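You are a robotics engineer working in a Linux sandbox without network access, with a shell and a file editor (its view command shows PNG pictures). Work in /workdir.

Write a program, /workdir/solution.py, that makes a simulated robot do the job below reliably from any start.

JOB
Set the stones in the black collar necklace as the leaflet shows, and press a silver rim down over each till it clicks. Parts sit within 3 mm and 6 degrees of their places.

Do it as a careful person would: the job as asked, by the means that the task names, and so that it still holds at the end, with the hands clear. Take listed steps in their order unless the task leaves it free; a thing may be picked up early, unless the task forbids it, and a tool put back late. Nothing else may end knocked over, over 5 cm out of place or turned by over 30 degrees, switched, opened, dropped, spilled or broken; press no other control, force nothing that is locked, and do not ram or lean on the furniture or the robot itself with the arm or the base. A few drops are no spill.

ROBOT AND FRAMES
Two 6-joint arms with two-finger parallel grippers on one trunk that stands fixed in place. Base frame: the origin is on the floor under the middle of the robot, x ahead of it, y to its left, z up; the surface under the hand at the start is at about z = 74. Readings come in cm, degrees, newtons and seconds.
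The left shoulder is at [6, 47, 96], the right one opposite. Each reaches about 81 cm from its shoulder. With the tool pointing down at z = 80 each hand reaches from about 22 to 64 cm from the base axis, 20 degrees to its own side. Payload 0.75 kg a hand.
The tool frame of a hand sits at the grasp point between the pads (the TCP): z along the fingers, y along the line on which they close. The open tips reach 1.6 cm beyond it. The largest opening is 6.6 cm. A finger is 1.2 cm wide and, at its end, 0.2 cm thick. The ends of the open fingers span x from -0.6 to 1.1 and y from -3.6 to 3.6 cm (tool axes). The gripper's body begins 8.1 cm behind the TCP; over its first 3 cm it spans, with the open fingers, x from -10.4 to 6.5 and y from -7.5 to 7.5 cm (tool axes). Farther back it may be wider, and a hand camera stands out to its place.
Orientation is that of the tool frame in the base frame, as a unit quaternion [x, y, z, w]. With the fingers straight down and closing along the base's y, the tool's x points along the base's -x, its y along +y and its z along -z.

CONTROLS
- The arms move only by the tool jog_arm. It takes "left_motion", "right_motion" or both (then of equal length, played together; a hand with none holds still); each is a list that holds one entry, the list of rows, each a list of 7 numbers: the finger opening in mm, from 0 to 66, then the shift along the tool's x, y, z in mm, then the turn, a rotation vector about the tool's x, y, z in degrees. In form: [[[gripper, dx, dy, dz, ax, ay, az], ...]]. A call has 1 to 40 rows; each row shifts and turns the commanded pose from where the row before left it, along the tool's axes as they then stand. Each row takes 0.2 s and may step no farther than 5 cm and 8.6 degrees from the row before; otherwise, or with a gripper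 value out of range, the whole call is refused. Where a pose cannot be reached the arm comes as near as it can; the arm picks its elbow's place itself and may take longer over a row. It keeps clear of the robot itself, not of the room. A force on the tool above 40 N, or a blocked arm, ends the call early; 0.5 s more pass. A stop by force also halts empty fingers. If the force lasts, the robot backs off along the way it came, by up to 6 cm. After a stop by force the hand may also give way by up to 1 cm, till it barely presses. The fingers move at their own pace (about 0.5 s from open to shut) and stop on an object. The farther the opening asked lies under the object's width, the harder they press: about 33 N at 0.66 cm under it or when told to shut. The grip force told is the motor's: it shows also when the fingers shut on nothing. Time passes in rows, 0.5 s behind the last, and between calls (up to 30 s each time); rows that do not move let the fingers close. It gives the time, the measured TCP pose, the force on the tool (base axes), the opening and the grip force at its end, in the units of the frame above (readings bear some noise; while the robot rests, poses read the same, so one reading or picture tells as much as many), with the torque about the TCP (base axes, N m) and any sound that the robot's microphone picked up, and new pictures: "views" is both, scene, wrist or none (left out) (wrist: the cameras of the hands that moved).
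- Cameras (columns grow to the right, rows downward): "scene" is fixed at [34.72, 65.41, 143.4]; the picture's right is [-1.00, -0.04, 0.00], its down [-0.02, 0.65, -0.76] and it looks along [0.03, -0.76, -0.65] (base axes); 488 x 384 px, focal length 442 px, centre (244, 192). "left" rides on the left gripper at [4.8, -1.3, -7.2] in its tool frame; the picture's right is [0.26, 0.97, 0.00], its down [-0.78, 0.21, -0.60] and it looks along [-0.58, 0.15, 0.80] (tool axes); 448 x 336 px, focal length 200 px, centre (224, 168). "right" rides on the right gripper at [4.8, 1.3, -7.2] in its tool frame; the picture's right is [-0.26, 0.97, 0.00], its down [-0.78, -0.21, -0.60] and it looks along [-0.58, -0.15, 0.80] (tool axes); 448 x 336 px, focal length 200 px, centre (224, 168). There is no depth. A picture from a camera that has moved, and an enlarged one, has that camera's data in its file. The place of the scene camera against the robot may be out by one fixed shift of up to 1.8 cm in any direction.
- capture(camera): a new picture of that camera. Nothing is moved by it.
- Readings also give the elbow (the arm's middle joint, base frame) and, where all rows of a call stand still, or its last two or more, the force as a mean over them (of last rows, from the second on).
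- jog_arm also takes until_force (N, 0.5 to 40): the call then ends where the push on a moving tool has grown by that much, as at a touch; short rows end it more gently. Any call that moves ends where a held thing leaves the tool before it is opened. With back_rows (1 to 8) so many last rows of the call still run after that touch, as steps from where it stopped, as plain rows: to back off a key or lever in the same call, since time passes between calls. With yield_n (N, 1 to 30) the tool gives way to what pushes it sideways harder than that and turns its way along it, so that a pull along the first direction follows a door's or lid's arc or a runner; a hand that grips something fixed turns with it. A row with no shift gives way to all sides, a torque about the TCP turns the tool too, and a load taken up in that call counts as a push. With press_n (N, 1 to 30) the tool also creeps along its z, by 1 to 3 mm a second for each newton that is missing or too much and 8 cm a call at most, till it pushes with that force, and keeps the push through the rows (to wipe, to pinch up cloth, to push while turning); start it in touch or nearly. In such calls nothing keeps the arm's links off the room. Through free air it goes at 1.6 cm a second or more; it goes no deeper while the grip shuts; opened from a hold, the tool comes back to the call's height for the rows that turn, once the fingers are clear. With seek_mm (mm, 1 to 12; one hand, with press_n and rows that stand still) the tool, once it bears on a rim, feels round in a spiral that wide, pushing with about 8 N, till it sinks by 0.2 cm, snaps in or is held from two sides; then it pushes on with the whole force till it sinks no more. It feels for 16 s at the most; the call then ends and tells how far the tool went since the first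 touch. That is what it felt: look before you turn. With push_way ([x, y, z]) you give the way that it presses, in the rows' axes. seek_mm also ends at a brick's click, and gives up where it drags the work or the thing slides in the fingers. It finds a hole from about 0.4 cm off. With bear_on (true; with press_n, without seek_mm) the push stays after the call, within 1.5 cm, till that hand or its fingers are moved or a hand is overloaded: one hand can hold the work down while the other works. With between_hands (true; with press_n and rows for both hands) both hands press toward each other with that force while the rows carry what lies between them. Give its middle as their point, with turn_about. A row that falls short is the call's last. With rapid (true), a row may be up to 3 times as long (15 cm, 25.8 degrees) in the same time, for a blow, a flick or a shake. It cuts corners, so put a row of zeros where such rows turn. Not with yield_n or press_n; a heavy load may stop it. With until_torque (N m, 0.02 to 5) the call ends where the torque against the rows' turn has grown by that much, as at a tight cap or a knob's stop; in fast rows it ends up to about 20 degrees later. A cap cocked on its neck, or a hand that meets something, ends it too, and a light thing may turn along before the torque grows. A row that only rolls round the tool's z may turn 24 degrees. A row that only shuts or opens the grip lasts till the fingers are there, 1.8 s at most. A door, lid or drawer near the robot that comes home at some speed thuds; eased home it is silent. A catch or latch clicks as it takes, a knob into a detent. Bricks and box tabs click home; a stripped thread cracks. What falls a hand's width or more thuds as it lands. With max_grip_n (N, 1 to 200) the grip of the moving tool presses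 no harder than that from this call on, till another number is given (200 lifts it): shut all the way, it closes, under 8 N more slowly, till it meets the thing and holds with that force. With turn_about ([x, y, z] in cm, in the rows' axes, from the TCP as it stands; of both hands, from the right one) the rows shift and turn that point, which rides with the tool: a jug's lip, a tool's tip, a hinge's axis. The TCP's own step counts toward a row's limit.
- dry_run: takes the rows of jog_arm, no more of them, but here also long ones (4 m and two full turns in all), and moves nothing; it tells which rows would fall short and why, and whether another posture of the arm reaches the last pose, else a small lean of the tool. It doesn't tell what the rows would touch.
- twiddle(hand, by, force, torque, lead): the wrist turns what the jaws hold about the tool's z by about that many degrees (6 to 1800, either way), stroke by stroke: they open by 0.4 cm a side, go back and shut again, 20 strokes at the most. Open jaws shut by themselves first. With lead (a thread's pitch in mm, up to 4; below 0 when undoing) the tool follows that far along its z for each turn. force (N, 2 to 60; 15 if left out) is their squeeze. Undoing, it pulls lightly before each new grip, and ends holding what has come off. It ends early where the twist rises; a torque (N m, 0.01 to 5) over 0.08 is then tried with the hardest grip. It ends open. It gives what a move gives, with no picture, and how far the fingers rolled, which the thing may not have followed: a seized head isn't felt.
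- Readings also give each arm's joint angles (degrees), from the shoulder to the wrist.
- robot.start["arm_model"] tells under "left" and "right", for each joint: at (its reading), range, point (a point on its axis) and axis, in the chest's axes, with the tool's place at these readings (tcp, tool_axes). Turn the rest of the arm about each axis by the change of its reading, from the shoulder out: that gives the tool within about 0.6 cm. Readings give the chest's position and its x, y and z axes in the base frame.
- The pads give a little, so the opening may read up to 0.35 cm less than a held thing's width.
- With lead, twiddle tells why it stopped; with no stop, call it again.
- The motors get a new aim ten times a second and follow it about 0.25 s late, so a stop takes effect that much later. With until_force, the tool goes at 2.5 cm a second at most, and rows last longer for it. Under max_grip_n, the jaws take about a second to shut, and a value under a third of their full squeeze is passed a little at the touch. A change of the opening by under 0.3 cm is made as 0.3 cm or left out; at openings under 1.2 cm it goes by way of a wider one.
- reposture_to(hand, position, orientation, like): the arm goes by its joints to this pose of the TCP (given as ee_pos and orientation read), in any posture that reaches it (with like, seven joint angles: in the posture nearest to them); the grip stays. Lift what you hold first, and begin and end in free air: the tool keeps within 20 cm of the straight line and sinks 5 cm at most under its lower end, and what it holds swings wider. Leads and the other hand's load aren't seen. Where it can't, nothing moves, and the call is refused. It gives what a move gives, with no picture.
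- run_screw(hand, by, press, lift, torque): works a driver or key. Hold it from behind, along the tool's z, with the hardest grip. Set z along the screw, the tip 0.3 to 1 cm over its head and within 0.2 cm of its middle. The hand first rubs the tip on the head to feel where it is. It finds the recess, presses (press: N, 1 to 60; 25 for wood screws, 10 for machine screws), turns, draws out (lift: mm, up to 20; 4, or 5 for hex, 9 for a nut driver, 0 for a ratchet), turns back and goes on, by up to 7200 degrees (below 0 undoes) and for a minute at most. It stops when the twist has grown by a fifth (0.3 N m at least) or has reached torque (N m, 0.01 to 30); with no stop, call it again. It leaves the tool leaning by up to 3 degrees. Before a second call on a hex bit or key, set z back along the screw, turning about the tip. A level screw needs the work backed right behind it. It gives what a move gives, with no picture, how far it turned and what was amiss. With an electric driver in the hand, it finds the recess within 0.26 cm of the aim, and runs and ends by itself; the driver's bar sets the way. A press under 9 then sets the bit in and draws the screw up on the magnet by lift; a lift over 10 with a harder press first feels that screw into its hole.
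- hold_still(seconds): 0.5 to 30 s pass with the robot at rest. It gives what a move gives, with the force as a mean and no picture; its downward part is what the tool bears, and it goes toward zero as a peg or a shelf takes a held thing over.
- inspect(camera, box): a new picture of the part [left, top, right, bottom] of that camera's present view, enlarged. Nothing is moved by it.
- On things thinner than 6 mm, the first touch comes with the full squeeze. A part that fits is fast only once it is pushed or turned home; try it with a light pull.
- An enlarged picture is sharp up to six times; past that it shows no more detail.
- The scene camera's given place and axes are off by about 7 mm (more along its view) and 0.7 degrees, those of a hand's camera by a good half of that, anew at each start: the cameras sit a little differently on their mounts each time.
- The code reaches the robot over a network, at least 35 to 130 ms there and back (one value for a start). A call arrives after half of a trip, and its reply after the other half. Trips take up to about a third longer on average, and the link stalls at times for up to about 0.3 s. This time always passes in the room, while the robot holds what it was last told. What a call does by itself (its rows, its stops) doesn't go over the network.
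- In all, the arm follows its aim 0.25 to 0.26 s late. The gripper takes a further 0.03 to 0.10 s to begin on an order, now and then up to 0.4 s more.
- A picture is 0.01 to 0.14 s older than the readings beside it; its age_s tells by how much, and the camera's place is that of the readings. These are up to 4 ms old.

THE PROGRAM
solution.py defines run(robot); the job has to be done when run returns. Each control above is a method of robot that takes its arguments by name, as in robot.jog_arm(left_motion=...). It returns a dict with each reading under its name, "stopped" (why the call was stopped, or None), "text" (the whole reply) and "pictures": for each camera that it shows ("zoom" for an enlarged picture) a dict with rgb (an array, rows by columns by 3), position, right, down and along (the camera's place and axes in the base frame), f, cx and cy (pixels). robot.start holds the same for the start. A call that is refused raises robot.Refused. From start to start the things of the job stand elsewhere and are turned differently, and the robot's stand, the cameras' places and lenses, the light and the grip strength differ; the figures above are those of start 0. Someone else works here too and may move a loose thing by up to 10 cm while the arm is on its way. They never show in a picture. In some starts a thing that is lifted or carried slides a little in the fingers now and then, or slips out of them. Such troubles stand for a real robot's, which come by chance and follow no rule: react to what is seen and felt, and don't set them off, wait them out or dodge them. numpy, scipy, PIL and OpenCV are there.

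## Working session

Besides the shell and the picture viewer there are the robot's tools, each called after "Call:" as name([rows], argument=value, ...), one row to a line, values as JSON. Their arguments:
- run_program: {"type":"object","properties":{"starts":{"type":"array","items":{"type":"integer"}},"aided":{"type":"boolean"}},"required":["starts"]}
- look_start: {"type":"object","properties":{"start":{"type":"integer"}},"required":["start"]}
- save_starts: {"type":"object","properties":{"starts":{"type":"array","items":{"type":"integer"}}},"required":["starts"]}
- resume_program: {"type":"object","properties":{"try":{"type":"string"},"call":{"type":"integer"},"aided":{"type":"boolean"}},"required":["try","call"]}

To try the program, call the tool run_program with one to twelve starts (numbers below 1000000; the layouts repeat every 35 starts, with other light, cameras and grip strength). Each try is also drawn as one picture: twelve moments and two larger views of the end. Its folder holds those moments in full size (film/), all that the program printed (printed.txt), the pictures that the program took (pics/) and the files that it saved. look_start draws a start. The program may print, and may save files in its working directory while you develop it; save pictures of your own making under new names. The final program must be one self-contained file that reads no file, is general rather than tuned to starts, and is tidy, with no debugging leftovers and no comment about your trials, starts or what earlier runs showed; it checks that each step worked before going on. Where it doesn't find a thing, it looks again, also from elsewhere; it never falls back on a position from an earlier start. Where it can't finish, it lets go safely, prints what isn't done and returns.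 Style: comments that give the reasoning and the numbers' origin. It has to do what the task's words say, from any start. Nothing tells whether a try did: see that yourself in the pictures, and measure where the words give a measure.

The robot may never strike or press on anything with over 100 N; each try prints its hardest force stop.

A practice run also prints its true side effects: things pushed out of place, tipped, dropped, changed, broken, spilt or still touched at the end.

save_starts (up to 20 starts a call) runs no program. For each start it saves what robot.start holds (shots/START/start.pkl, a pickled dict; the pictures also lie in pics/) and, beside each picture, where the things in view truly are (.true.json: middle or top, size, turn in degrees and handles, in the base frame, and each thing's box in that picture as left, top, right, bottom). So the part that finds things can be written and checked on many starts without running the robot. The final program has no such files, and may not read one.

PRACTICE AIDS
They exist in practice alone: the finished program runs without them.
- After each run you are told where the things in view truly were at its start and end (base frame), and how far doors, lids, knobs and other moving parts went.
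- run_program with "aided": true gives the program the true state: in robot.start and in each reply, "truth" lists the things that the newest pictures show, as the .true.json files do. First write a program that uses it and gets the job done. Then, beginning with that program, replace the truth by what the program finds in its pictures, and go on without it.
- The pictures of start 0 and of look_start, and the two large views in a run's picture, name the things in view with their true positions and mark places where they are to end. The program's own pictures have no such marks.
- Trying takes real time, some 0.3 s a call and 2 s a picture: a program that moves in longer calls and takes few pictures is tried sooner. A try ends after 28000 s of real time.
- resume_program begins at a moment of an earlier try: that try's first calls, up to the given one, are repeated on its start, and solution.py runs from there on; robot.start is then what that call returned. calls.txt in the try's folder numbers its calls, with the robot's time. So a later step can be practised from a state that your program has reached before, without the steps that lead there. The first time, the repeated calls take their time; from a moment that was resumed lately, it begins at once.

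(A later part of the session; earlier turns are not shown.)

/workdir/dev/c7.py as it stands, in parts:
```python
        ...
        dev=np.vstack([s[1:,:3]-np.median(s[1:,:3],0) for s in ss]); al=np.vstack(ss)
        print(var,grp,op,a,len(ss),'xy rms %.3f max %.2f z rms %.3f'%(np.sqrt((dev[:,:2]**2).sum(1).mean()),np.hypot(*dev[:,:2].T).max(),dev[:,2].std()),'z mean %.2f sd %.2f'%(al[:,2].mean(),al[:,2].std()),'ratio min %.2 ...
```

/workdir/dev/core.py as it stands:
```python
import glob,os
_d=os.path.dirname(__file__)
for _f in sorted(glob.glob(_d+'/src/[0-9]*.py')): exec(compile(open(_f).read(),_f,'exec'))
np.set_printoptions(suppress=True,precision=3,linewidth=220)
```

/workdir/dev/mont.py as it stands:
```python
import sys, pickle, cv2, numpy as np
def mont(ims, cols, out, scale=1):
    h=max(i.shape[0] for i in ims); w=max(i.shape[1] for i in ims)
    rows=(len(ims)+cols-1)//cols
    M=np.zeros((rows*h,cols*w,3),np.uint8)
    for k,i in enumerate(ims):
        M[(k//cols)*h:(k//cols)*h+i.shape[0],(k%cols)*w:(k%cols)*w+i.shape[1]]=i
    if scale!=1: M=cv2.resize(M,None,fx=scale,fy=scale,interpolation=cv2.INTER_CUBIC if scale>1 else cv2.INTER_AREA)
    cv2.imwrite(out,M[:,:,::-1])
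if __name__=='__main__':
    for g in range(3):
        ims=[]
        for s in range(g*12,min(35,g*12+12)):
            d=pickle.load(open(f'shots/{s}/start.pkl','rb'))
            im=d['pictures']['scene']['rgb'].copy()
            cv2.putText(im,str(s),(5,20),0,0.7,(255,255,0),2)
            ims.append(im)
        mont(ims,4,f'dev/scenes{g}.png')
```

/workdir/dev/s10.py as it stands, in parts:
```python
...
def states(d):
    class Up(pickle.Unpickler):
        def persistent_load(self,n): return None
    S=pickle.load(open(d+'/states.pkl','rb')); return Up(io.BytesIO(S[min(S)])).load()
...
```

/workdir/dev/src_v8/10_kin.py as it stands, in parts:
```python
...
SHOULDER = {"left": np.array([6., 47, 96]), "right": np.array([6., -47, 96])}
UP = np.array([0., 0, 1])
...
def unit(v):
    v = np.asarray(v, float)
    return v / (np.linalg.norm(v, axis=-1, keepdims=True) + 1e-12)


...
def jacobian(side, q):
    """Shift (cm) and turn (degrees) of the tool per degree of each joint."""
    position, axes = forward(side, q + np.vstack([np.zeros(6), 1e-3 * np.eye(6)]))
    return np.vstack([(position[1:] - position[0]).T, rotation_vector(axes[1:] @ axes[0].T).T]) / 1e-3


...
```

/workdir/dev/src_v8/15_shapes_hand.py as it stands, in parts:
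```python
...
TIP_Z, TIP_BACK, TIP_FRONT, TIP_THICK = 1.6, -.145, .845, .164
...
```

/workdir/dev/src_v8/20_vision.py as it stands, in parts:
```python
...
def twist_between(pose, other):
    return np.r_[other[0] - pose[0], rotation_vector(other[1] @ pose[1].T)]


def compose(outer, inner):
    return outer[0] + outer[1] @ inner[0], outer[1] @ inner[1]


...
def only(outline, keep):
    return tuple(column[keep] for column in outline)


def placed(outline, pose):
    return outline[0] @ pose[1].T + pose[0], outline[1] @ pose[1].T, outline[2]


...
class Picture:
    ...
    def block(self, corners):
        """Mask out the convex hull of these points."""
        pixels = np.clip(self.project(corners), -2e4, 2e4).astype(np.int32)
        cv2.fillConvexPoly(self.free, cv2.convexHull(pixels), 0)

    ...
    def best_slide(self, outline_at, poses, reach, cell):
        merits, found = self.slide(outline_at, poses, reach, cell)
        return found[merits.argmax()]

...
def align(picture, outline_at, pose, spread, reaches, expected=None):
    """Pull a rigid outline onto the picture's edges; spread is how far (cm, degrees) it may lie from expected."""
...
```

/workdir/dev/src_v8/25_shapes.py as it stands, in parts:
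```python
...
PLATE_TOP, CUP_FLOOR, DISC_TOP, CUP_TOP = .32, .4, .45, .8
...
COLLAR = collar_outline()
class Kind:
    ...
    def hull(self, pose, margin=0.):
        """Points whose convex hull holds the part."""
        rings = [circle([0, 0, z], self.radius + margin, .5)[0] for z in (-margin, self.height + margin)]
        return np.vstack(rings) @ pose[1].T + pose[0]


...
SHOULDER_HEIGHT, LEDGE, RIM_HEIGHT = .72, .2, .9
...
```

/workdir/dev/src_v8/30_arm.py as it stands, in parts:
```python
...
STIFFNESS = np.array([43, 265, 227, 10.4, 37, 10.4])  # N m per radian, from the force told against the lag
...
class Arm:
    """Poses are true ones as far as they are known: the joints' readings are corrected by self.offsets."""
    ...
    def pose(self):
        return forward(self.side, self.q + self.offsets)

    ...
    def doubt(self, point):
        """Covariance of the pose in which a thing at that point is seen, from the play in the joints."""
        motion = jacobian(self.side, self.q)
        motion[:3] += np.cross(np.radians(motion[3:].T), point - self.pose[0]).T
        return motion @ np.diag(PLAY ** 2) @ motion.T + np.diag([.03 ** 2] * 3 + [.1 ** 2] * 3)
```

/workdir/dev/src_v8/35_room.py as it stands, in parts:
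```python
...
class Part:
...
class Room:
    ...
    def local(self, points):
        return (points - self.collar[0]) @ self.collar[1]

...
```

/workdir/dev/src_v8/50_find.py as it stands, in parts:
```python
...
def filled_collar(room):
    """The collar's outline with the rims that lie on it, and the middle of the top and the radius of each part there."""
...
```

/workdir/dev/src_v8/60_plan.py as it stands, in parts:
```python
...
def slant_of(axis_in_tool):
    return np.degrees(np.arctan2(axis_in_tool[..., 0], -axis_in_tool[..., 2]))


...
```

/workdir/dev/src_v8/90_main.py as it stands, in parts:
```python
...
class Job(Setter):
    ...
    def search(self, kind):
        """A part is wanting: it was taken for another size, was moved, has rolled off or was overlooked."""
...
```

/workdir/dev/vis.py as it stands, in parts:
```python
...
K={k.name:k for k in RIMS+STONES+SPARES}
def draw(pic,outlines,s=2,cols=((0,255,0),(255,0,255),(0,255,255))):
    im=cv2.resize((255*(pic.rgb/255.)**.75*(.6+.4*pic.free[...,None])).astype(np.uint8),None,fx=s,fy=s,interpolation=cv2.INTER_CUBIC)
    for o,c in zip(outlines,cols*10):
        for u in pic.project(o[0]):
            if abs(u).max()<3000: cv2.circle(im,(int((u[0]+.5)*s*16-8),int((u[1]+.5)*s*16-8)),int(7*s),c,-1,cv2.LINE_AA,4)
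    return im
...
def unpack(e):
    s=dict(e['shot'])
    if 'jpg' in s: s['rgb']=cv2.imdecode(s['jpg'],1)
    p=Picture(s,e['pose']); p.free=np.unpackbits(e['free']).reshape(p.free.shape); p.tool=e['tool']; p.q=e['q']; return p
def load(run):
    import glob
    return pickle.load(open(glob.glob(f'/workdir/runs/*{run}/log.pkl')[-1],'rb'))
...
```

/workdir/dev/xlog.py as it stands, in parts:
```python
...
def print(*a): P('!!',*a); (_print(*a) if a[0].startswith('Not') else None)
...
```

View /workdir/dev/m.png

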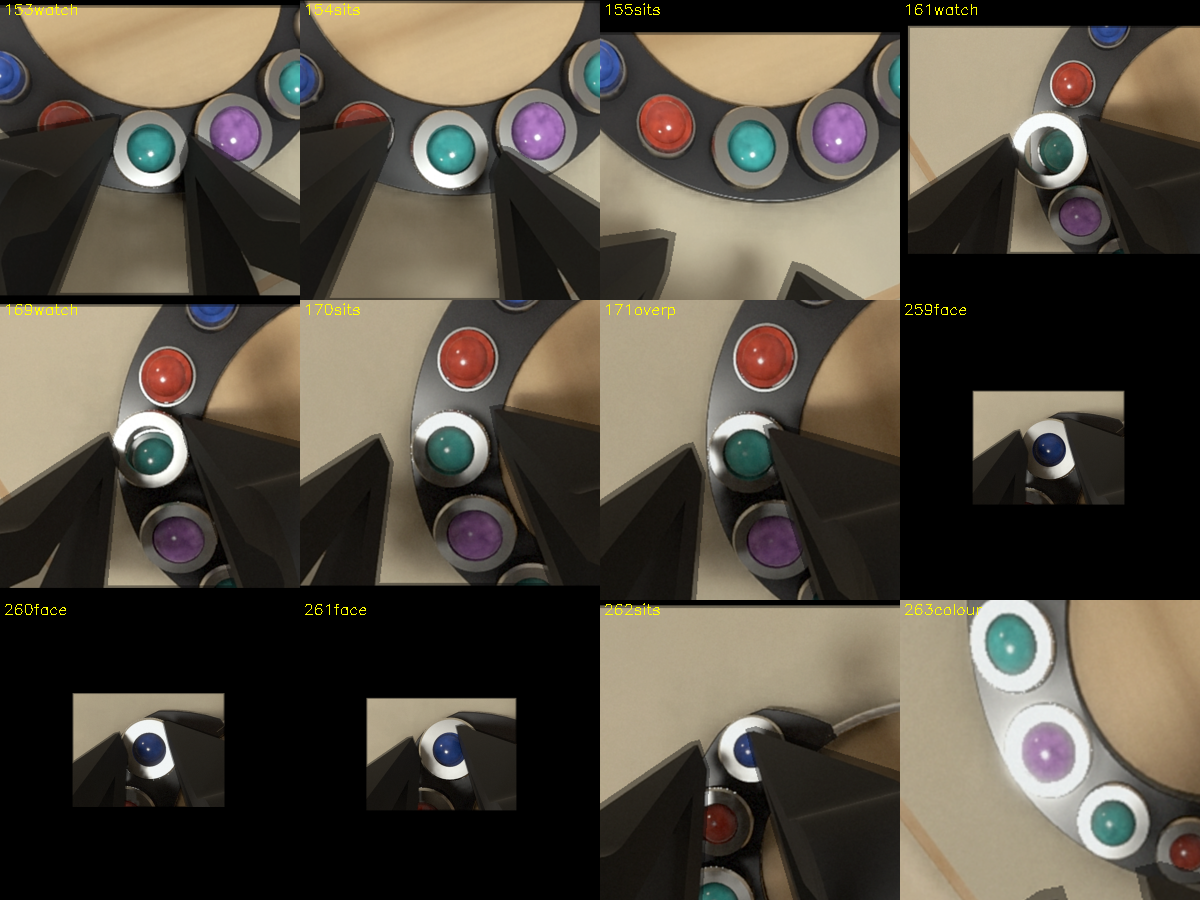

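```bash
cd /workdir/dev; cat vis.py | head -40; cat > tslip.py <<'E'
# signed tip offsets on the rim's face through each tip press -> tslip.pkl
import sys,glob,re,pickle
from vis import *
out=[]
for r in sys.argv[1:]:
  for d in sorted(glob.glob(f'/workdir/runs/{r}_start*')):
    L=pickle.load(open(d+'/log.pkl','rb'))
    lines=[l for l in open(d+'/out.txt') if 'press tips' in l]
    groups=[]; last=-9
    for i,e in enumerate(L):
        if e['tag']=='face':
            if i!=last+1: groups.append([])
            groups[-1].append(e); last=i
    if len(groups)!=len(lines): print('mismatch',d,len(groups),len(lines)); continue
    for g,l in zip(groups,lines):
        rec=dict(run=d.split('/')[-1],t=int(l[:4]),side=g[0]['side'],kind=g[0]['kind'],N=[int(x) for x in re.findall(r' (\d+):z',l)],snap='SNAP' in l,q=[],off=[],tool=[])
        for e in g:
            tool=e['pics'][0]['tool']; top=e['prior'][0]+RIM_HEIGHT*UP; rim=compose(e['fit'],(RIM_HEIGHT*UP,np.eye(3)))[0]
            y=tool[1][:,1]; x=unit(np.cross(y,UP)); x*=np.sign(x@tool[1][:,0])
            rec['off'].append([(top-rim)@x,(top-rim)@y]); rec['q'].append(e['pics'][0]['q']); rec['tool'].append(tool)
        out.append(rec)
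pickle.dump(out,open('tslip.pkl','wb')); print(len(out))
E
python3 tslip.py 049 050; cat src/10_kin.py src/15_shapes_hand.py
```

```text
from core import *
import pickle
K={k.name:k for k in RIMS+STONES+SPARES}
def draw(pic,outlines,s=2,cols=((0,255,0),(255,0,255),(0,255,255))):
    im=cv2.resize((255*(pic.rgb/255.)**.75*(.6+.4*pic.free[...,None])).astype(np.uint8),None,fx=s,fy=s,interpolation=cv2.INTER_CUBIC)
    for o,c in zip(outlines,cols*10):
        for u in pic.project(o[0]):
            if abs(u).max()<3000: cv2.circle(im,(int((u[0]+.5)*s*16-8),int((u[1]+.5)*s*16-8)),int(7*s),c,-1,cv2.LINE_AA,4)
    return im
def campose(c): return np.array(c['position'],float),Rotation.from_matrix(np.array([c['right'],c['down'],c['along']]).T).as_matrix()
def unpack(e):
    s=dict(e['shot'])
    if 'jpg' in s: s['rgb']=cv2.imdecode(s['jpg'],1)
    p=Picture(s,e['pose']); p.free=np.unpackbits(e['free']).reshape(p.free.shape); p.tool=e['tool']; p.q=e['q']; return p
def load(run):
    import glob
    return pickle.load(open(glob.glob(f'/workdir/runs/*{run}/log.pkl')[-1],'rb'))
def around(im,pic,pt,half,s,size=300):
    u=(pic.project(pt)+.5)*s; h=int(half*pic.scale(pt)*s)
    im=cv2.copyMakeBorder(im,2000,2000,2000,2000,cv2.BORDER_CONSTANT); x,y=(u+2000).astype(int)
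    return cv2.resize(im[y-h:y+h,x-h:x+h],(size,size),interpolation=cv2.INTER_AREA)
154
# ---------------------------------------------------------------- kinematics
# Link lengths, the bend of the upper arm and the ranges follow from robot.start["arm_model"].
# The arm has six joints; the third of the seven readings is always zero.
UPPER_ARM, UPPER_BEND, FOREARM, HAND = 30.585, 11.227, 30.0, 19.974
Q_MIN = np.array([-175., -104, 2, -175, -105, -175])
Q_MAX = np.array([175., 70, 178, 175, 126, 175])
REAL_JOINTS = [0, 1, 3, 4, 5, 6]
MIRROR = {"left": -1, "right": 1}
SHOULDER = {"left": np.array([6., 47, 96]), "right": np.array([6., -47, 96])}
UP = np.array([0., 0, 1])


def turn(axis, degrees):
    """Rotation matrices about base axis 0, 1 or 2; takes arrays of angles too."""
    a = np.radians(degrees)
    i, j = (axis + 1) % 3, (axis + 2) % 3
    m = np.zeros(np.shape(a) + (3, 3))
    m[..., axis, axis] = 1
    m[..., i, i] = m[..., j, j] = np.cos(a)
    m[..., j, i] = np.sin(a)
    m[..., i, j] = -np.sin(a)
    return m


def rotation(vector):
    """Rotation matrix of a rotation vector in degrees."""
    return cv2.Rodrigues(np.radians(np.asarray(vector, float)))[0]


def rotation_vector(matrix):
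    return Rotation.from_matrix(matrix).as_rotvec(degrees=True)


def unit(v):
    v = np.asarray(v, float)
    return v / (np.linalg.norm(v, axis=-1, keepdims=True) + 1e-12)


def angle_between(a, b):
    return np.degrees(np.arccos(np.clip(np.sum(unit(a) * unit(b), -1), -1, 1)))


def links(side, q):
    """Elbow, wrist centre, TCP and tool axes for joint angles q (one set or many)."""
    q, m = np.asarray(q, float), MIRROR[side]
    waist = turn(2, m * q[..., 0])
    forearm = waist @ turn(1, q[..., 1] + q[..., 2])
    axes = forearm @ turn(2, m * q[..., 3]) @ turn(1, q[..., 4]) @ turn(2, m * q[..., 5])
    elbow = SHOULDER[side] + UPPER_ARM * (waist @ turn(1, q[..., 1] + UPPER_BEND))[..., 2]
    wrist = elbow + FOREARM * forearm[..., 2]
    return elbow, wrist, wrist + HAND * axes[..., 2], axes


def forward(side, q):
    return links(side, q)[2:]


def inverse(side, position, axes):
    """Joint angles with the elbow up and the wrist bent down; NaN where out of reach."""
    m = MIRROR[side]
    w = position - HAND * axes[..., 2] - SHOULDER[side]
    cosine = (np.sum(w * w, -1) - UPPER_ARM ** 2 - FOREARM ** 2) / (2 * UPPER_ARM * FOREARM)
    bend = np.arccos(np.where(abs(cosine) <= 1, cosine, np.nan))
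    heading = np.degrees(np.arctan2(w[..., 1], w[..., 0]))
    shoulder = np.degrees(np.arctan2(np.hypot(w[..., 0], w[..., 1]), w[..., 2])
                          - np.arctan2(FOREARM * np.sin(bend), UPPER_ARM + FOREARM * cosine)) - UPPER_BEND
    elbow = np.degrees(bend) + UPPER_BEND
    r = np.swapaxes(turn(2, heading) @ turn(1, shoulder + elbow), -1, -2) @ axes
    wrist = np.degrees([m * np.arctan2(r[..., 1, 2], r[..., 0, 2]), np.arccos(np.clip(r[..., 2, 2], -1, 1)),
                        m * np.arctan2(r[..., 2, 1], -r[..., 2, 0])])
    return np.stack([m * heading, shoulder, elbow, *wrist], -1)


def jacobian(side, q):
    """Shift (cm) and turn (degrees) of the tool per degree of each joint."""
    position, axes = forward(side, q + np.vstack([np.zeros(6), 1e-3 * np.eye(6)]))
    return np.vstack([(position[1:] - position[0]).T, rotation_vector(axes[1:] @ axes[0].T).T]) / 1e-3


def tool_axes(heading, lean):
    """Fingers down, closing level and leaning toward the heading; a positive lean raises the camera."""
    return turn(2, heading) @ turn(1, 180 - np.asarray(lean, float)) @ turn(2, 180)

# ---------------------------------------------------------------- the hand's shape
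# Measured in enlarged wrist pictures at several openings: the finger ends in an edge from x = -0.145 to
# 0.845 that is 0.164 thick; the slopes say how its four sides run back from there, per cm along -z.
TIP_Z, TIP_BACK, TIP_FRONT, TIP_THICK = 1.6, -.145, .845, .164
SLOPE_FRONT, SLOPE_BACK, SLOPE_OUTER, SLOPE_INNER = .19, .334, .46, .092


def finger_section(side, opening, back, margin=0.):
    """The four corners of one finger (side is 1 or -1), that far behind its end, in the tool frame."""
    inner = opening / 2 - .01
    return np.array([[x, side * y, TIP_Z - back + (margin if back == 0 else 0)]
                     for x in (TIP_BACK - SLOPE_BACK * back - margin, TIP_FRONT + SLOPE_FRONT * back + margin)
                     for y in (inner + SLOPE_INNER * back - margin, inner + TIP_THICK + SLOPE_OUTER * back + margin)])
```

```bash
cd /workdir/dev; cat > tslip2.py <<'E'
from core import *
import pickle
np.set_printoptions(suppress=True,precision=2,linewidth=200)
D=pickle.load(open('tslip.pkl','rb')); X=[]
for r in D:
    off=np.array(r['off']); q=np.array(r['q']); tool=r['tool'][0]
    y=tool[1][:,1]; x=unit(np.cross(y,UP)); x*=np.sign(x@tool[1][:,0])
    J=jacobian(r['side'],q[0]); T=J[:3]+np.cross(np.radians(J[3:].T),tool[1][:,2]*TIP_Z).T
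    r.update(T=np.array([x@T,y@T,T[2]]),dq=q[-1]-q[0],d=off[-1]-off[0],lean=slant_of(tool[1][2]),o=off,Nmax=max(r['N']))
print('first offset: mean',np.mean([r['o'][0] for r in D],0),'sd',np.std([r['o'][0] for r in D],0))
print('last offset: mean',np.mean([r['o'][-1] for r in D],0),'sd',np.std([r['o'][-1] for r in D],0))
print('Nmax counts',{n:sum(r['Nmax']==n for r in D) for n in (3,10,16,21,25,28)})
for r in sorted(D,key=lambda r:-abs(r['o'][-1][1]))[:16]:
    print(r['run'][9:],r['t'],r['side'][0],r['kind'][:5],'lean %.0f'%r['lean'],r['N'],'y',r['o'][:,1],'x',r['o'][:,0],'q',r['q'][0].round(0),'dq',r['dq'],'Ty',r['T'][1][3:5],'Tz',r['T'][2][3:5])
# regression of the y slip on joint-wise terms
for k,name in ((1,'y'),(0,'x')):
    A=np.array([np.r_[r['Nmax']*r['T'][k]*r['T'][2],1] for r in D])[:,[1,2,3,4,6]]; b=np.array([r['d'][k] for r in D])
    c=np.linalg.lstsq(A,b,rcond=None)[0]; print(name,'coef',c*100,'sd',b.std(),'->',(b-A@c).std())
    A=np.array([r['T'][k]*r['dq'] for r in D]); print('  per joint rms of read motion',np.sqrt((A**2).mean(0)),'corr of sum',np.corrcoef(A.sum(1),b)[0,1],'resid',(b-A.sum(1)).std())
E
python3 tslip2.py
```

```text
first offset: mean [ 0.05 -0.  ] sd [0.08 0.08]
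last offset: mean [-0.02 -0.  ] sd [0.15 0.11]
Nmax counts {3: 3, 10: 56, 16: 95, 21: 0, 25: 0, 28: 0}
141 1082 r tiny  lean 33 [3, 10, 16] y [-0.03 -0.05 -0.37] x [ 0.09 -0.01 -0.09] q [ 39.  56.  59.  21.  36. 144.] dq [ 0.53  0.13 -0.38 -2.26  1.5  -0.81] Ty [-0.18 -0.22] Tz [ 0.07 -0.16]
139 1194 l tiny  lean 28 [3] y [0.22 0.36] x [0.08 0.2 ] q [  39.   49.   71.  -23.   43. -120.] dq [ 0.04  0.02 -0.15 -0.17 -0.24  0.08] Ty [ 0.15 -0.3 ] Tz [-0.09 -0.09]
130 769 r large lean 21 [3] y [-0.2  -0.34] x [0.1  0.19] q [  48.   52.   63.  -15.   50. -140.] dq [ 0.01  0.03 -0.04  0.04 -0.31 -0.2 ] Ty [-0.22  0.25] Tz [-0.07 -0.09]
142 1104 l tiny  lean 21 [3, 10] y [0.1  0.34] x [-0.01  0.1 ] q [  43.   55.   57.  -15.   47. -135.] dq [-0.14 -0.1  -0.97  0.97  1.1  -0.14] Ty [ 0.2  -0.26] Tz [-0.07 -0.12]
133 876 l small lean 21 [3, 10, 16] y [0.17 0.17 0.33] x [0.11 0.1  0.13] q [  43.   51.   66.  -19.   52. -118.] dq [-0.76  0.3  -1.49  3.33  1.2  -1.02] Ty [ 0.14 -0.33] Tz [-0.09 -0.06]
149 571 l large lean 27 [3, 10, 16] y [-0.09 -0.08 -0.31] x [0.11 0.07 0.28] q [ 36.  56.  57.  21.  45. 127.] dq [ 0.55  0.1  -2.2  -3.38  2.22  1.4 ] Ty [0.17 0.29] Tz [ 0.09 -0.12]
132 518 r large lean 15 [3, 10, 16] y [-0.15 -0.15 -0.27] x [0.11 0.11 0.21] q [  56.   55.   57.  -13.   53. -151.] dq [-0.2   0.13 -0.68  0.84  0.5  -0.02] Ty [-0.25  0.2 ] Tz [-0.06 -0.09]
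144 814 l small lean 20 [3] y [0.24 0.24] x [-0.16 -0.19] q [ 49.  55.  57. -21.  74. -75.] dq [ 0.05  0.02 -0.08 -0.11  0.01 -0.14] Ty [-0.12 -0.36] Tz [-0.12  0.05]
142 1026 l small lean 21 [3, 10, 16] y [0.02 0.01 0.22] x [-0.04 -0.03 -0.44] q [ 37.  54.  59.  18.  50. 127.] dq [ 0.63  0.04 -0.66 -3.25  1.71  1.2 ] Ty [0.17 0.31] Tz [ 0.08 -0.1 ]
142 791 r mediu lean 33 [3, 10, 16] y [-0.03 -0.04 -0.33 -0.21] x [ 0.12  0.12 -0.06  0.08] q [ 45.  58.  55.  15.  37. 153.] dq [ 0.5   0.12 -1.24 -2.31  2.11  0.66] Ty [-0.2  -0.16] Tz [ 0.05 -0.18]
128 920 l small lean 33 [3, 10] y [0.05 0.21] x [ 0.03 -0.18] q [ 34.  56.  60.  23.  37. 139.] dq [ 0.15 -0.04 -0.07 -0.92  0.65 -0.1 ] Ty [0.17 0.25] Tz [ 0.08 -0.15]
129 860 r small lean 27 [3, 10, 16] y [ 0.11  0.12 -0.18] x [ 0.04  0.04 -0.12] q [ 37.  52.  65.  21.  43. 123.] dq [ 0.66 -0.05 -0.35 -2.83  0.98  0.78] Ty [-0.16 -0.29] Tz [ 0.08 -0.11]
151 597 r mediu lean 20 [3, 10] y [-0.04 -0.17] x [ 0.02 -0.15] q [ 37.  50.  69.  17.  49. 122.] dq [ 0.48  0.08 -0.29 -1.84  0.59 -0.11] Ty [-0.16 -0.31] Tz [ 0.07 -0.07]
147 672 r mediu lean 27 [3, 10, 16] y [0.18 0.18 0.16] x [ 0.06  0.05 -0.06] q [ 40.  53.  63.  20.  45. 137.] dq [ 0.51 -0.1  -0.04 -2.46  0.03  0.79] Ty [-0.18 -0.28] Tz [ 0.08 -0.11]
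138 794 r mediu lean 27 [3, 10, 16] y [0.15 0.14 0.16] x [0.21 0.18 0.17] q [ 47.  54.  62.  20.  45. 131.] dq [ 0.58  0.03 -0.96 -2.9   1.03  0.81] Ty [-0.18 -0.28] Tz [ 0.08 -0.11]
134 1044 r tiny  lean 27 [3, 10, 16] y [-0.1  -0.1  -0.15] x [-0.02 -0.02  0.02] q [  44.   54.   62.  -22.   45. -129.] dq [-0.56  0.27 -1.22  3.13  1.19 -0.81] Ty [-0.17  0.29] Tz [-0.09 -0.11]
y coef [  2.91  -3.47 -18.19 -12.73  -0.  ] sd 0.07695356018448211 -> 0.07270474183148862
  per joint rms of read motion [0.31 0.03 0.17 0.31 0.2  0.  ] corr of sum 0.8434206959480026 resid 0.04908175850669042
x coef [ 10.03 -11.59 -20.69 -13.15   4.12] sd 0.10611866395738637 -> 0.09921279767244594
  per joint rms of read motion [0.22 0.04 0.24 0.32 0.19 0.  ] corr of sum 0.8429280583247942 resid 0.05880333413038345
```

```bash
cd /workdir/dev; cat > tslip3.py <<'E'
from core import *
import pickle
np.set_printoptions(suppress=True,precision=2,linewidth=200)
D=[r for r in pickle.load(open('tslip.pkl','rb')) if len(r['off'])>1 and max(r['N'])>3]
for r in D:
    off=np.array(r['off']); q=np.array(r['q']); tool=r['tool'][0]
    y=tool[1][:,1]; x=unit(np.cross(y,UP)); x*=np.sign(x@tool[1][:,0])
    J=jacobian(r['side'],q[0]); T=J[:3]+np.cross(np.radians(J[3:].T),tool[1][:,2]*TIP_Z).T
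    rad=unit((tool[0]-SHOULDER[r['side']])*[1,1,0]); tan=np.cross(UP,rad); tan*=np.sign(tan@T[:,3]*-T[2,3])  # tan: the way J4's pull drives the tip
    v=np.outer(off[:,0],x)+np.outer(off[:,1],y)
    pulls=np.degrees(-np.degrees(T[2])/100/STIFFNESS)  # per newton
    r.update(v=np.c_[v@rad,v@tan],T=np.array([rad@T,tan@T,T[2]]),pulls=pulls,q=q,lean=slant_of(tool[1][2]),zr=tool[1][:,2]@rad,zt=tool[1][:,2]@tan)
def st(a): a=np.array(a); return 'n %d mean %s sd %s'%(len(a),a.mean(0),a.std(0))
M=[r for r in D if len(r['N'])>2]
print('3->10 slip rad,tan',st([r['v'][1]-r['v'][0] for r in M]))
print('10->16+relax     ',st([r['v'][-1]-r['v'][1] for r in M]))
print('3->10snap+relax  ',st([r['v'][-1]-r['v'][0] for r in D if len(r['N'])==2]))
for j in range(6):
    a=np.array([r['pulls'][j]*7 for r in M]); b=np.array([r['q'][1][j]-r['q'][0][j] for r in M]); c=np.array([r['q'][-1][j]-r['q'][1][j] for r in M])
    print('joint',j,'pull rms %.2f'%np.sqrt((a**2).mean()),'3->10 moved/pull %.2f resid %.2f'%(a@b/(a@a),(b-a*(a@b/(a@a))).std()),'mean %.2f'%b.mean(),'| after %.2f resid %.2f mean %.2f'%(a@c/(a@a),(c-a*(a@c/(a@a))).std(),c.mean()))
print('large slips')
for r in sorted(D,key=lambda r:-np.linalg.norm(r['v'][-1]-r['v'][0]))[:22]:
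    print(r['run'][9:],r['t'],r['side'][0],r['kind'][:5],'lean %.0f'%r['lean'],r['N'][-1],r['snap'],'slip',r['v'][-1]-r['v'][0],'z rad/tan %.2f %.2f'%(r['zr'],r['zt']),'q',r['q'][0][1:5].round(0),'dq',(r['q'][-1]-r['q'][0])[:5])
s=np.array([np.linalg.norm(r['v'][-1]-r['v'][0]) for r in D])
for name,f in (('zr',lambda r:r['zr']),('zt',lambda r:abs(r['zt'])),('elbow',lambda r:r['q'][0][2]),('wrist',lambda r:r['q'][0][4]),('roll',lambda r:abs(r['q'][0][3])),('lean',lambda r:r['lean'])):
    a=np.array([f(r) for r in D]); e=np.percentile(a,[0,25,50,75,100]); print(name,e,[ (s[(a>=e[i])&(a<=e[i+1])].mean().round(2),(s[(a>=e[i])&(a<=e[i+1])]>.22).sum()) for i in range(4)].__str__().replace('np.float64','').replace('np.int64',''))
E
python3 tslip3.py
```

```text
3->10 slip rad,tan n 95 mean [-0.02  0.  ] sd [0.04 0.02]
10->16+relax      n 95 mean [-0.07  0.01] sd [0.11 0.07]
3->10snap+relax   n 56 mean [-0.03  0.02] sd [0.08 0.04]
joint 0 pull rms 0.00 3->10 moved/pull 374601033136.29 resid 0.24 mean 0.04 | after 286657794174.32 resid 0.16 mean 0.02
joint 1 pull rms 0.94 3->10 moved/pull 0.00 resid 0.07 mean 0.00 | after -0.01 resid 0.11 mean -0.01
joint 2 pull rms 0.61 3->10 moved/pull -0.19 resid 0.18 mean -0.11 | after -0.31 resid 0.40 mean -0.19
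joint 3 pull rms 1.55 3->10 moved/pull 0.79 resid 0.32 mean -0.21 | after 0.43 resid 0.41 mean -0.11
joint 4 pull rms 0.75 3->10 moved/pull 0.43 resid 0.27 mean 0.29 | after 0.50 resid 0.45 mean 0.36
joint 5 pull rms 0.00 3->10 moved/pull 9.38 resid 0.27 mean 0.01 | after 18.30 resid 0.59 mean 0.07
large slips
142 1026 l small lean 21 16 True slip [-0.43  0.12] z rad/tan 0.27 -0.23 q [54. 59. 18. 50.] dq [ 0.63  0.04 -0.66 -3.25  1.71]
148 841 r tiny  lean 21 16 True slip [-0.37  0.15] z rad/tan 0.30 -0.18 q [ 43.  82. -20.  39.] dq [-0.37  0.01 -0.48  2.99  1.35]
141 1082 r tiny  lean 33 16 True slip [-0.29 -0.27] z rad/tan 0.52 -0.17 q [56. 59. 21. 36.] dq [ 0.53  0.13 -0.38 -2.26  1.5 ]
134 852 l small lean 21 16 True slip [-0.35  0.03] z rad/tan 0.33 -0.16 q [52. 63. 18. 46.] dq [ 0.17 -0.21 -0.19 -1.31  1.35]
135 1054 r tiny  lean 40 16 True slip [-0.35 -0.01] z rad/tan 0.61 -0.19 q [ 62.  50. -25.  33.] dq [-0.15 -0.12 -0.31  2.05  1.46]
129 860 r small lean 27 16 True slip [-0.29 -0.15] z rad/tan 0.38 -0.24 q [52. 65. 21. 43.] dq [ 0.66 -0.05 -0.35 -2.83  0.98]
135 690 r mediu lean 40 16 True slip [-0.3  -0.02] z rad/tan 0.62 -0.16 q [ 60.  55. -23.  30.] dq [-0.23 -0.21 -0.06  2.26  1.23]
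128 1081 l tiny  lean 33 16 True slip [-0.28 -0.1 ] z rad/tan 0.53 -0.13 q [ 58.  56. -16.  36.] dq [-0.08  0.1  -0.48  0.6   1.54]
132 595 l mediu lean 27 16 True slip [-0.29 -0.01] z rad/tan 0.42 -0.16 q [ 55.  58. -18.  44.] dq [-0.47 -0.02 -0.32  2.44  1.17]
149 1090 r tiny  lean 39 16 True slip [ 0.28 -0.07] z rad/tan 0.61 -0.18 q [ 62.  50. -22.  32.] dq [-0.2   0.04 -1.08  1.4   0.87]
149 571 l large lean 27 16 True slip [0.26 0.08] z rad/tan 0.38 -0.25 q [56. 57. 21. 45.] dq [ 0.55  0.1  -2.2  -3.38  2.22]
142 1104 l tiny  lean 21 10 True slip [0.22 0.15] z rad/tan 0.31 -0.18 q [ 55.  57. -15.  47.] dq [-0.14 -0.1  -0.97  0.97  1.1 ]
128 920 l small lean 33 10 True slip [-0.25 -0.08] z rad/tan 0.51 -0.20 q [56. 60. 23. 37.] dq [ 0.15 -0.04 -0.07 -0.92  0.65]
147 929 r small lean 27 16 True slip [-0.24  0.07] z rad/tan 0.39 -0.25 q [53. 64. 21. 45.] dq [ 0.22 -0.18  0.12 -1.53  0.32]
128 646 r mediu lean 28 16 True slip [-0.23  0.05] z rad/tan 0.45 -0.15 q [57. 56. 15. 41.] dq [ 0.27 -0.18  0.21 -1.59  0.5 ]
144 903 r small lean 27 16 True slip [-0.03 -0.23] z rad/tan 0.43 -0.15 q [51. 68. 19. 41.] dq [ 0.5   0.24 -0.96 -1.74  1.34]
149 744 r mediu lean 39 16 True slip [-0.22  0.04] z rad/tan 0.61 -0.16 q [59. 56. 26. 28.] dq [ 0.2  -0.14 -0.32 -2.81  1.36]
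146 849 r small lean 27 16 True slip [-0.17  0.14] z rad/tan 0.42 -0.18 q [57. 55. 18. 45.] dq [ 0.43  0.1  -1.21 -2.79  1.75]
149 822 l small lean 21 16 True slip [-0.2   0.08] z rad/tan 0.32 -0.17 q [ 54.  60. -16.  46.] dq [-0.35 -0.04 -0.11  1.9   0.65]
137 802 r small lean 21 16 True slip [-0.21 -0.05] z rad/tan 0.30 -0.18 q [ 51.  67. -17.  47.] dq [-0.45  0.22 -0.84  2.23  1.63]
151 597 r mediu lean 20 10 True slip [-0.21  0.02] z rad/tan 0.26 -0.23 q [50. 69. 17. 49.] dq [ 0.48  0.08 -0.29 -1.84  0.59]
133 590 r mediu lean 33 16 True slip [-0.2   0.07] z rad/tan 0.52 -0.19 q [55. 61. 21. 35.] dq [ 0.28  0.   -0.49 -2.74  1.28]
zr [-0.1   0.3   0.34  0.43  0.62] [((0.08), (1)), ((0.11), (3)), ((0.13), (5)), ((0.14), (8))]
zt [0.05 0.15 0.18 0.22 0.35] [((0.08), (1)), ((0.13), (7)), ((0.13), (5)), ((0.12), (4))]
elbow [47.74 56.61 59.72 65.32 81.69] [((0.13), (6)), ((0.12), (5)), ((0.11), (4)), ((0.1), (2))]
wrist [27.87 40.92 45.26 49.61 76.45] [((0.16), (10)), ((0.12), (4)), ((0.1), (2)), ((0.08), (1))]
roll [ 0.44 15.66 18.2  21.09 29.64] [((0.09), (2)), ((0.12), (3)), ((0.13), (4)), ((0.13), (8))]
lean [-8.63 20.8  21.98 28.01 40.31] [((0.09), (1)), ((0.1), (3)), ((0.13), (5)), ((0.14), (8))]
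```

```bash
cd /workdir/dev; sed -n '/^def align/,$p' src/20_vision.py; cat > loose.py <<'E'
import sys,re,io,pickle,glob
from vis import *
np.set_printoptions(suppress=True,precision=2,linewidth=200)
def state(blob):
    class Up(pickle.Unpickler):
        def persistent_load(self,n): return None if n=='robot' else K[n]
    d=Up(io.BytesIO(blob)).load(); arms={}
    for a in d['arms']:
        arm=Arm.__new__(Arm); arm.__dict__.update(a); arms[arm.side]=arm
    room=Room(d['room']['collar'])
    room.parts=[Part(**{k:v for k,v in p.items()}|dict(cup=None if p['cup'] is None else room.cups[p['cup']])) for p in d['room']['parts']]
    return arms,room
def pictures(run,first=0,last=9999):
    d=glob.glob(f'/workdir/runs/{run}')[0]; L=pickle.load(open(d+'/log.pkl','rb')); S=pickle.load(open(d+'/states.pkl','rb')); step=None; prev=''
    for l in open(d+'/out.txt'):
        if 'STEP call' in l: step=int(l.split()[-1])
        m=re.search(r'over #(\d+)|refit sits #(\d+)|colour .* #(\d+)',l)
        if m and step and not(m[3] and ' collar ' not in prev):
            i=int(m[1] or m[2] or m[3])
            if first<=i<=last:
                e=L[i]; arms,room=state(S[step]); arm=arms[e['side']]; p=unpack(e['pics'][0]); arm.q=p.q; room.collar=e['collar']
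                if e['tag']=='watch': p.block(K[e['kind']].hull(e['prior'],.05))
                if e['tag']=='sits': p.block(K[e['kind']].hull(e['prior'],.3))
                yield i,e['tag'],arm,room,p
        prev=l
def track(arm,room,picture,spread):
    outline, posts = filled_collar(room)
    eye = room.local(picture.pose[0])
    for top, radius in posts:
        points = outline[0]
        shares = np.linspace(0, 1, 4)[:, None, None] * (top[2] + .1 - points[:, 2:]) / (eye[2] - points[:, 2:])
        apart = np.linalg.norm((points + shares * (eye - points) - top)[..., :2], axis=2).min(0)
        outline = only(outline, (apart > radius + .08) | (points[:, 2] > top[2] - .01))
    scale = picture.scale(room.collar[0])
    guess = picture.best_slide(lambda pose: placed(outline, pose), [room.collar], 1, 2)
    return align(picture, lambda pose: placed(outline, pose), guess,
                 2 * arm.doubt(room.collar[0]) + np.diag(spread) ** 2, (.2 * scale, .12 * scale, 3, 2, 2), room.collar)
if __name__=='__main__':
  for run,a,b in (('050_start141',140,175),('050_start141',255,280),('049_start133',264,310)):
    print(run)
    for i,tag,arm,room,p in pictures(run,a,b):
        o=[]
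        for s in ([.1,.1,.1,.1,.1,.3],[.4,.4,.4,2,2,2]):
            f=track(arm,room,p,s); t=twist_between(room.collar,f.pose); o.append('%.2f/%3.0f %s'%(f.matched/f.length,f.length,t.round(1)))
        print(i,tag[:5],*o,sep='  ')
E
python3 loose.py
```

```text
def align(picture, outline_at, pose, spread, reaches, expected=None):
    """Pull a rigid outline onto the picture's edges; spread is how far (cm, degrees) it may lie from expected."""
    expected = expected or pose
    prior = np.diag(1 / np.square(spread)) if np.ndim(spread) == 1 else np.linalg.inv(spread)
    for reach in reaches:
        outline = outline_at(pose)
        outline = only(outline, picture.shows(outline[0]))
        if len(outline[0]) < 8:
            return Fit(pose, np.zeros((6, 6)), 0, 0)
        pixels, normals, lengths = picture.trace(outline)
        offsets, contrast = picture.edges(pixels, normals, reach)
        local = (outline[0] - picture.pose[0]) @ picture.pose[1]
        pull = np.c_[normals, -(normals * local[:, :2]).sum(1) / local[:, 2]] * picture.focal / local[:, 2:]
        pull = pull @ picture.pose[1].T
        slopes = np.c_[pull, np.radians(np.cross(outline[0] - pose[0], pull))]
        # Edge errors hang together over some 20 pixels, so that length counts as one sample of 0.5 pixels.
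        clear = contrast ** 2 / (contrast ** 2 + .03 ** 2)
        trust = clear * lengths / 20 / .5 ** 2
        off, twist = twist_between(expected, pose), np.zeros(6)
        for _ in range(4):
            miss = offsets - slopes @ twist
            weights = trust / (1 + (miss / max(.6, reach / 3)) ** 2) ** 2
            information = slopes.T @ (slopes * weights[:, None])
            twist = np.linalg.solve(information + prior, slopes.T @ (weights * offsets) - prior @ off)
        pose = shifted(pose, twist)
    near = np.exp(-((offsets - slopes @ twist) / max(1.2, reach / 2)) ** 2)
    scale = picture.scale(pose[0])
    return Fit(pose, information, lengths.sum() / scale, (clear * near * lengths).sum() / scale)

050_start141
140  colou  0.83/ 90 [ 0.1  0.1 -0.   0.1 -0.1  0.3]  0.83/ 91 [ 0.1  0.1 -0.1  0.1  0.3  0.3]
144  colou  0.85/ 36 [ 0.  -0.   0.1  0.1  0.   0.1]  0.84/ 36 [ 0.  -0.  -0.   0.5  0.6  0.3]
151  watch  0.71/ 58 [0.1 0.2 0.  0.3 0.  0.3]  0.71/ 58 [ 0.1  0.2 -0.   0.5  0.3  0.3]
152  watch  0.70/ 64 [0.1 0.2 0.  0.3 0.1 0.3]  0.71/ 64 [ 0.1  0.2 -0.   0.5  0.6  0.3]
153  watch  0.71/ 67 [ 0.1  0.2  0.1  0.2 -0.   0.3]  0.72/ 67 [ 0.   0.2  0.1 -0.  -0.8  0.4]
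154  sits  0.47/ 65 [-0.   0.  -0.1  0.  -0.1  0.1]  0.51/ 64 [ 0.   0.   0.1 -0.9 -2.  -0.2]
155  sits  0.52/ 72 [-0.  -0.  -0.1  0.4 -0.1 -0.1]  0.52/ 72 [-0.  -0.  -0.1  0.6 -0.  -0. ]
161  watch  0.56/ 41 [-0.  -0.2 -0.1 -0.1  0.1 -0.3]  0.56/ 41 [-0.  -0.2  0.  -0.2 -0.4 -0.3]
162  watch  0.58/ 41 [-0.  -0.2 -0.  -0.1  0.2 -0.4]  0.58/ 41 [-0.  -0.2 -0.  -0.2 -0.1 -0.4]
163  watch  0.56/ 43 [-0.  -0.1 -0.  -0.2  0.2 -0.3]  0.58/ 43 [-0.  -0.2  0.  -0.3 -0.1 -0.3]
164  watch  0.55/ 44 [-0.  -0.1 -0.  -0.3  0.2 -0.2]  0.55/ 44 [-0.  -0.1 -0.1 -0.4  0.7 -0.2]
165  watch  0.57/ 44 [-0.  -0.2 -0.  -0.3  0.  -0.2]  0.58/ 43 [-0.  -0.2  0.1 -0.6 -1.  -0.2]
166  watch  0.56/ 44 [-0.1 -0.2 -0.1 -0.2  0.1 -0. ]  0.56/ 43 [-0.1 -0.2  0.1 -0.5 -0.8 -0.1]
167  watch  0.58/ 43 [-0.1 -0.2  0.  -0.5 -0.3  1.5]  0.61/ 42 [-0.1 -0.2  0.2 -0.5 -1.8  1.5]
168  watch  0.55/ 42 [-0.1 -0.1  0.   0.   0.4 -0.7]  0.55/ 42 [-0.1 -0.1  0.  -0.   0.3 -0.7]
169  watch  0.53/ 44 [-0.1 -0.2  0.   0.   0.1 -0.1]  0.55/ 43 [-0.1 -0.2  0.1 -0.  -0.9 -0.1]
170  sits  0.68/ 50 [ 0.   0.  -0.   0.  -0.2  1. ]  0.70/ 50 [ 0.  -0.  -0.   0.6 -0.4  1. ]
171  overp  0.82/ 52 [ 0.1  0.   0.1  0.1 -0.3  1.6]  0.84/ 53 [ 0.1  0.   0.1  0.6 -0.1  1.6]
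172  overp  0.83/ 50 [ 0.1  0.   0.1 -0.  -0.4  1.8]  0.85/ 51 [0.1 0.  0.  0.5 0.2 1.8]
173  overp  0.83/ 51 [ 0.1  0.   0.1 -0.  -0.3  1.8]  0.85/ 52 [ 0.1  0.  -0.   0.4  0.4  1.8]
050_start141
255  sits  0.81/ 30 [ 0.   0.   0.   0.2 -0.1  0.1]  0.84/ 30 [ 0.   0.  -0.1  1.8 -0.7 -0.1]
256  overp  0.75/ 28 [ 0.   0.   0.   0.2  0.  -0.2]  0.77/ 28 [-0.   0.  -0.2  2.4  0.6 -0.7]
257  overp  0.76/ 27 [-0.   0.   0.   0.2  0.  -0.3]  0.77/ 27 [-0.   0.   0.1  0.3 -0.7 -0.5]
258  overp  0.78/ 26 [-0.   0.   0.   0.2  0.  -0.3]  0.80/ 26 [-0.   0.   0.   0.6 -0.4 -0.4]
262  sits  0.66/ 20 [-0.  -0.  -0.1  0.   0.1 -0.1]  0.69/ 20 [-0.  -0.  -0.1 -0.1  0.6 -0.1]
263  colou  0.55/107 [-0.   0.2  0.1  0.5  0.2 -0.8]  0.55/106 [-0.   0.2  0.1  0.9 -0.3 -1. ]
265  colou  0.67/ 67 [ 0.  -0.   0.4  0.7  0.2 -0. ]  0.71/ 68 [-0.1 -0.   0.3  3.1 -1.2 -0.9]
267  colou  0.79/ 47 [ 0.  -0.   0.   0.4  0.1  0. ]  0.80/ 47 [ 0.   0.   0.3  1.3 -0.9  0.2]
270  colou  0.70/ 51 [-0.1 -0.   0.4  0.8  0.3 -0.4]  0.80/ 51 [-0.1 -0.   0.3  2.7 -0.4 -0.9]
049_start133
264  watch  0.71/ 17 [-0.1 -0.  -0.2  0.2  0.4 -0.6]  0.74/ 18 [-0.1 -0.  -0.3 -0.2 -0.1 -0.6]
265  watch  0.79/ 15 [-0.2  0.   0.   0.1  0.3 -0.1]  0.81/ 16 [-0.2  0.  -0.  -0.2  1.1 -0.1]
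266  watch  0.77/ 17 [-0.2  0.  -0.1 -0.2  0.1  0.4]  0.81/ 17 [-0.2  0.  -0.2 -0.7  1.8  0.5]
267  watch  0.77/ 17 [-0.2  0.  -0.1 -0.3  0.1  0.4]  0.83/ 17 [-0.2  0.  -0.1 -0.4  1.9  0.5]
268  sits  0.71/ 23 [-0.   0.  -0.1 -0.3 -0.   0.5]  0.76/ 24 [-0.   0.   0.   1.4  1.   0.8]
269  sits  0.77/ 51 [-0.  -0.  -0.   0.   0.1  0. ]  0.78/ 52 [-0.1  0.  -0.2 -0.5  1.5  0.4]
275  watch  0.77/ 27 [-0.3 -0.4 -0.2 -1.   0.1  0.7]  0.80/ 27 [-0.3 -0.4 -0.1  0.4  0.2  1. ]
276  watch  0.72/ 20 [-0.2 -0.4 -0.1 -0.9  0.1  0.2]  0.78/ 20 [-0.1 -0.4  0.1  0.8 -1.4 -0.2]
277  watch  0.65/ 19 [-0.1 -0.4 -0.2 -0.9  0.1  0.1]  0.83/ 19 [-0.1 -0.4  0.1  0.7 -1.5 -0.1]
283  watch  0.64/ 17 [-0.1 -0.3 -0.2 -0.4  0.1  0.1]  0.85/ 17 [-0.2 -0.1  0.3  1.7 -0.7  1.9]
284  watch  0.53/ 17 [ 0.  -0.5 -0.2 -0.7  0.3 -0.3]  0.54/ 17 [-0.  -0.4  0.   0.4  0.7  0.2]
285  watch  0.47/ 16 [-0.1 -0.3 -0.2 -0.6  0.3 -0.1]  0.48/ 16 [-0.1 -0.3 -0.1  0.3  0.1 -0.3]
286  watch  0.49/ 16 [-0.  -0.4 -0.2 -0.7  0.2 -0.2]  0.37/ 17 [-0.2 -0.4 -0.1  0.4  0.6  1. ]
287  watch  0.49/ 16 [-0.  -0.4 -0.2 -0.7  0.2 -0. ]  0.52/ 16 [-0.1 -0.4 -0.   0.2  1.2  0.4]
288  sits  0.44/ 22 [-0.   0.   0.1 -0.  -0.1  0.4]  0.52/ 22 [-0.1  0.1 -0.   0.   1.4  1. ]
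289  sits  0.44/ 55 [-0.   0.  -0.   0.2  0.2  0. ]  0.49/ 54 [ 0.   0.   0.3  2.4 -0.5  0.1]
290  overp  0.57/ 24 [ 0.  -0.   0.1 -0.3 -0.3  0.3]  0.64/ 25 [-0.1  0.  -0.  -1.8 -2.1  1.6]
291  overp  0.58/ 24 [ 0.1  0.   0.2  0.1 -0.1 -0.1]  0.64/ 24 [ 0.1  0.   0.4  0.1 -2.5  0.3]
292  overp  0.61/ 23 [ 0.1  0.   0.2  0.1 -0.2  0. ]  0.63/ 23 [ 0.  -0.   0.  -2.  -1.7  0.5]
295  sits  0.52/ 16 [ 0.1  0.1 -0.   0.1 -0.1  0. ]  0.53/ 16 [ 0.1  0.  -0.1 -0.1  0.6 -0.4]
296  colou  0.43/143 [-0.2  0.5  0.   1.   0.4 -0.6]  0.45/142 [-0.2  0.5  0.2  1.9 -1.  -0.7]
297  colou  0.41/144 [-0.  -0.1  0.  -0.4 -0.1  0.9]  0.42/145 [-0.1 -0.1 -0.2  1.4  2.4  0.9]
300  colou  0.44/126 [ 0.2  0.9  0.   1.2 -0.1  0.1]  0.48/123 [ 0.1  0.9  0.5 -1.8 -3.1 -0.5]
301  colou  0.47/146 [ 0.   1.  -0.   1.8 -0.1 -0.9]  0.66/145 [ 0.1  1.   0.2 -0.  -0.9 -1.7]
302  colou  0.74/ 68 [ 0.  -0.1  0.2 -0.1 -0.3 -0.7]  0.75/ 67 [ 0.1 -0.1  0.4  0.7 -1.8 -0.5]
304  colou  0.74/ 67 [-0.  -0.   0.4  0.6 -0.8 -0. ]  0.81/ 67 [ 0.  -0.   0.5  0.9 -2.1 -0. ]
306  colou  0.69/ 71 [-0.   0.   0.1  0.   0.1  0.1]  0.69/ 71 [-0.   0.   0.4  0.5 -1.2  0.2]
308  colou  0.72/ 49 [-0.   0.   0.1 -0.1  0.1  0.2]  0.71/ 49 [-0.   0.   0.3 -0.1 -2.   0.6]
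```

```bash
cd /workdir/dev; cat > loose2.py <<'E'
from loose import *
from mont import mont
import core
def is_disc(points): return abs(points[:,2]-DISC_TOP)<.001
def ring(arm,room,picture):
    outline, posts = filled_collar(room)
    eye = room.local(picture.pose[0])
    for top, radius in posts:
        points = outline[0]
        shares = np.linspace(0, 1, 4)[:, None, None] * (top[2] + .1 - points[:, 2:]) / (eye[2] - points[:, 2:])
        apart = np.linalg.norm((points + shares * (eye - points) - top)[..., :2], axis=2).min(0)
        outline = only(outline, (apart > radius + .08) | (points[:, 2] > top[2] - .01))
    outline=only(outline,~is_disc(outline[0]))
    scale = picture.scale(room.collar[0]); at=lambda pose: placed(outline, pose)
    guess = picture.best_slide(at, [(room.collar[0]+h*UP,room.collar[1]) for h in (0,.3,.6)], 1, 2)
    f=align(picture, at, guess,2 * arm.doubt(room.collar[0]) + np.diag([.4,.4,.4,2,2,2]) ** 2, (.3*scale,.2 * scale, .12 * scale, 3, 2, 2), room.collar)
    return f,at(f.pose)
if __name__=='__main__':
  ims=[]
  for run,ids in (('050_start141',(140,154,155,161,169,263)),('049_start133',(258,287,289,296,297,301))):
    for i,tag,arm,room,p in pictures(run,min(ids),max(ids)):
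        if i not in ids: continue
        f,o=ring(arm,room,p); t=twist_between(room.collar,f.pose); print(i,tag,'%.2f/%3.0f %s'%(f.matched/f.length,f.length,t.round(1)))
        im=draw(p,[o,placed(only(COLLAR,is_disc(COLLAR[0])),f.pose)],1); cv2.putText(im,str(i),(3,14),0,.5,(255,255,0),1); ims.append(im)
  mont(ims,3,'m.png',1)
E
python3 loose2.py
```

```text
140 colour 0.88/ 72 [ 0.1  0.1 -0.1  0.2  0.   0.3]
154 sits 0.59/ 51 [ 0.1 -0.2 -0.  -0.1 -0.5  1.3]
155 sits 0.61/ 58 [-0.   0.2  0.8  2.4 -3.3  2.7]
161 watch 0.62/ 34 [ 0.1 -0.2  0.4  0.8  0.2  1.1]
169 watch 0.60/ 35 [ 0.1 -0.3  0.5  1.4 -0.3  0.5]
263 colour 0.82/ 88 [-0.1  0.   0.4  1.9 -2.  -2.4]
258 colour 0.70/122 [ 0.1  0.1 -0.1  0.2  0.5  0.1]
287 watch 0.56/ 14 [-0.  -0.4 -0.1 -0.3  0.7  0.1]
289 sits 0.50/ 42 [-0.   0.   0.1  1.4 -0.2  0.2]
296 colour 0.44/123 [-0.2 -0.   0.3 -0.3  0.3  0.3]
297 colour 0.43/124 [-0.  -0.2  0.2 -0.8  0.4  0.9]
301 colour 0.82/125 [ 0.1  1.   0.4  1.3 -2.2 -2. ]
```

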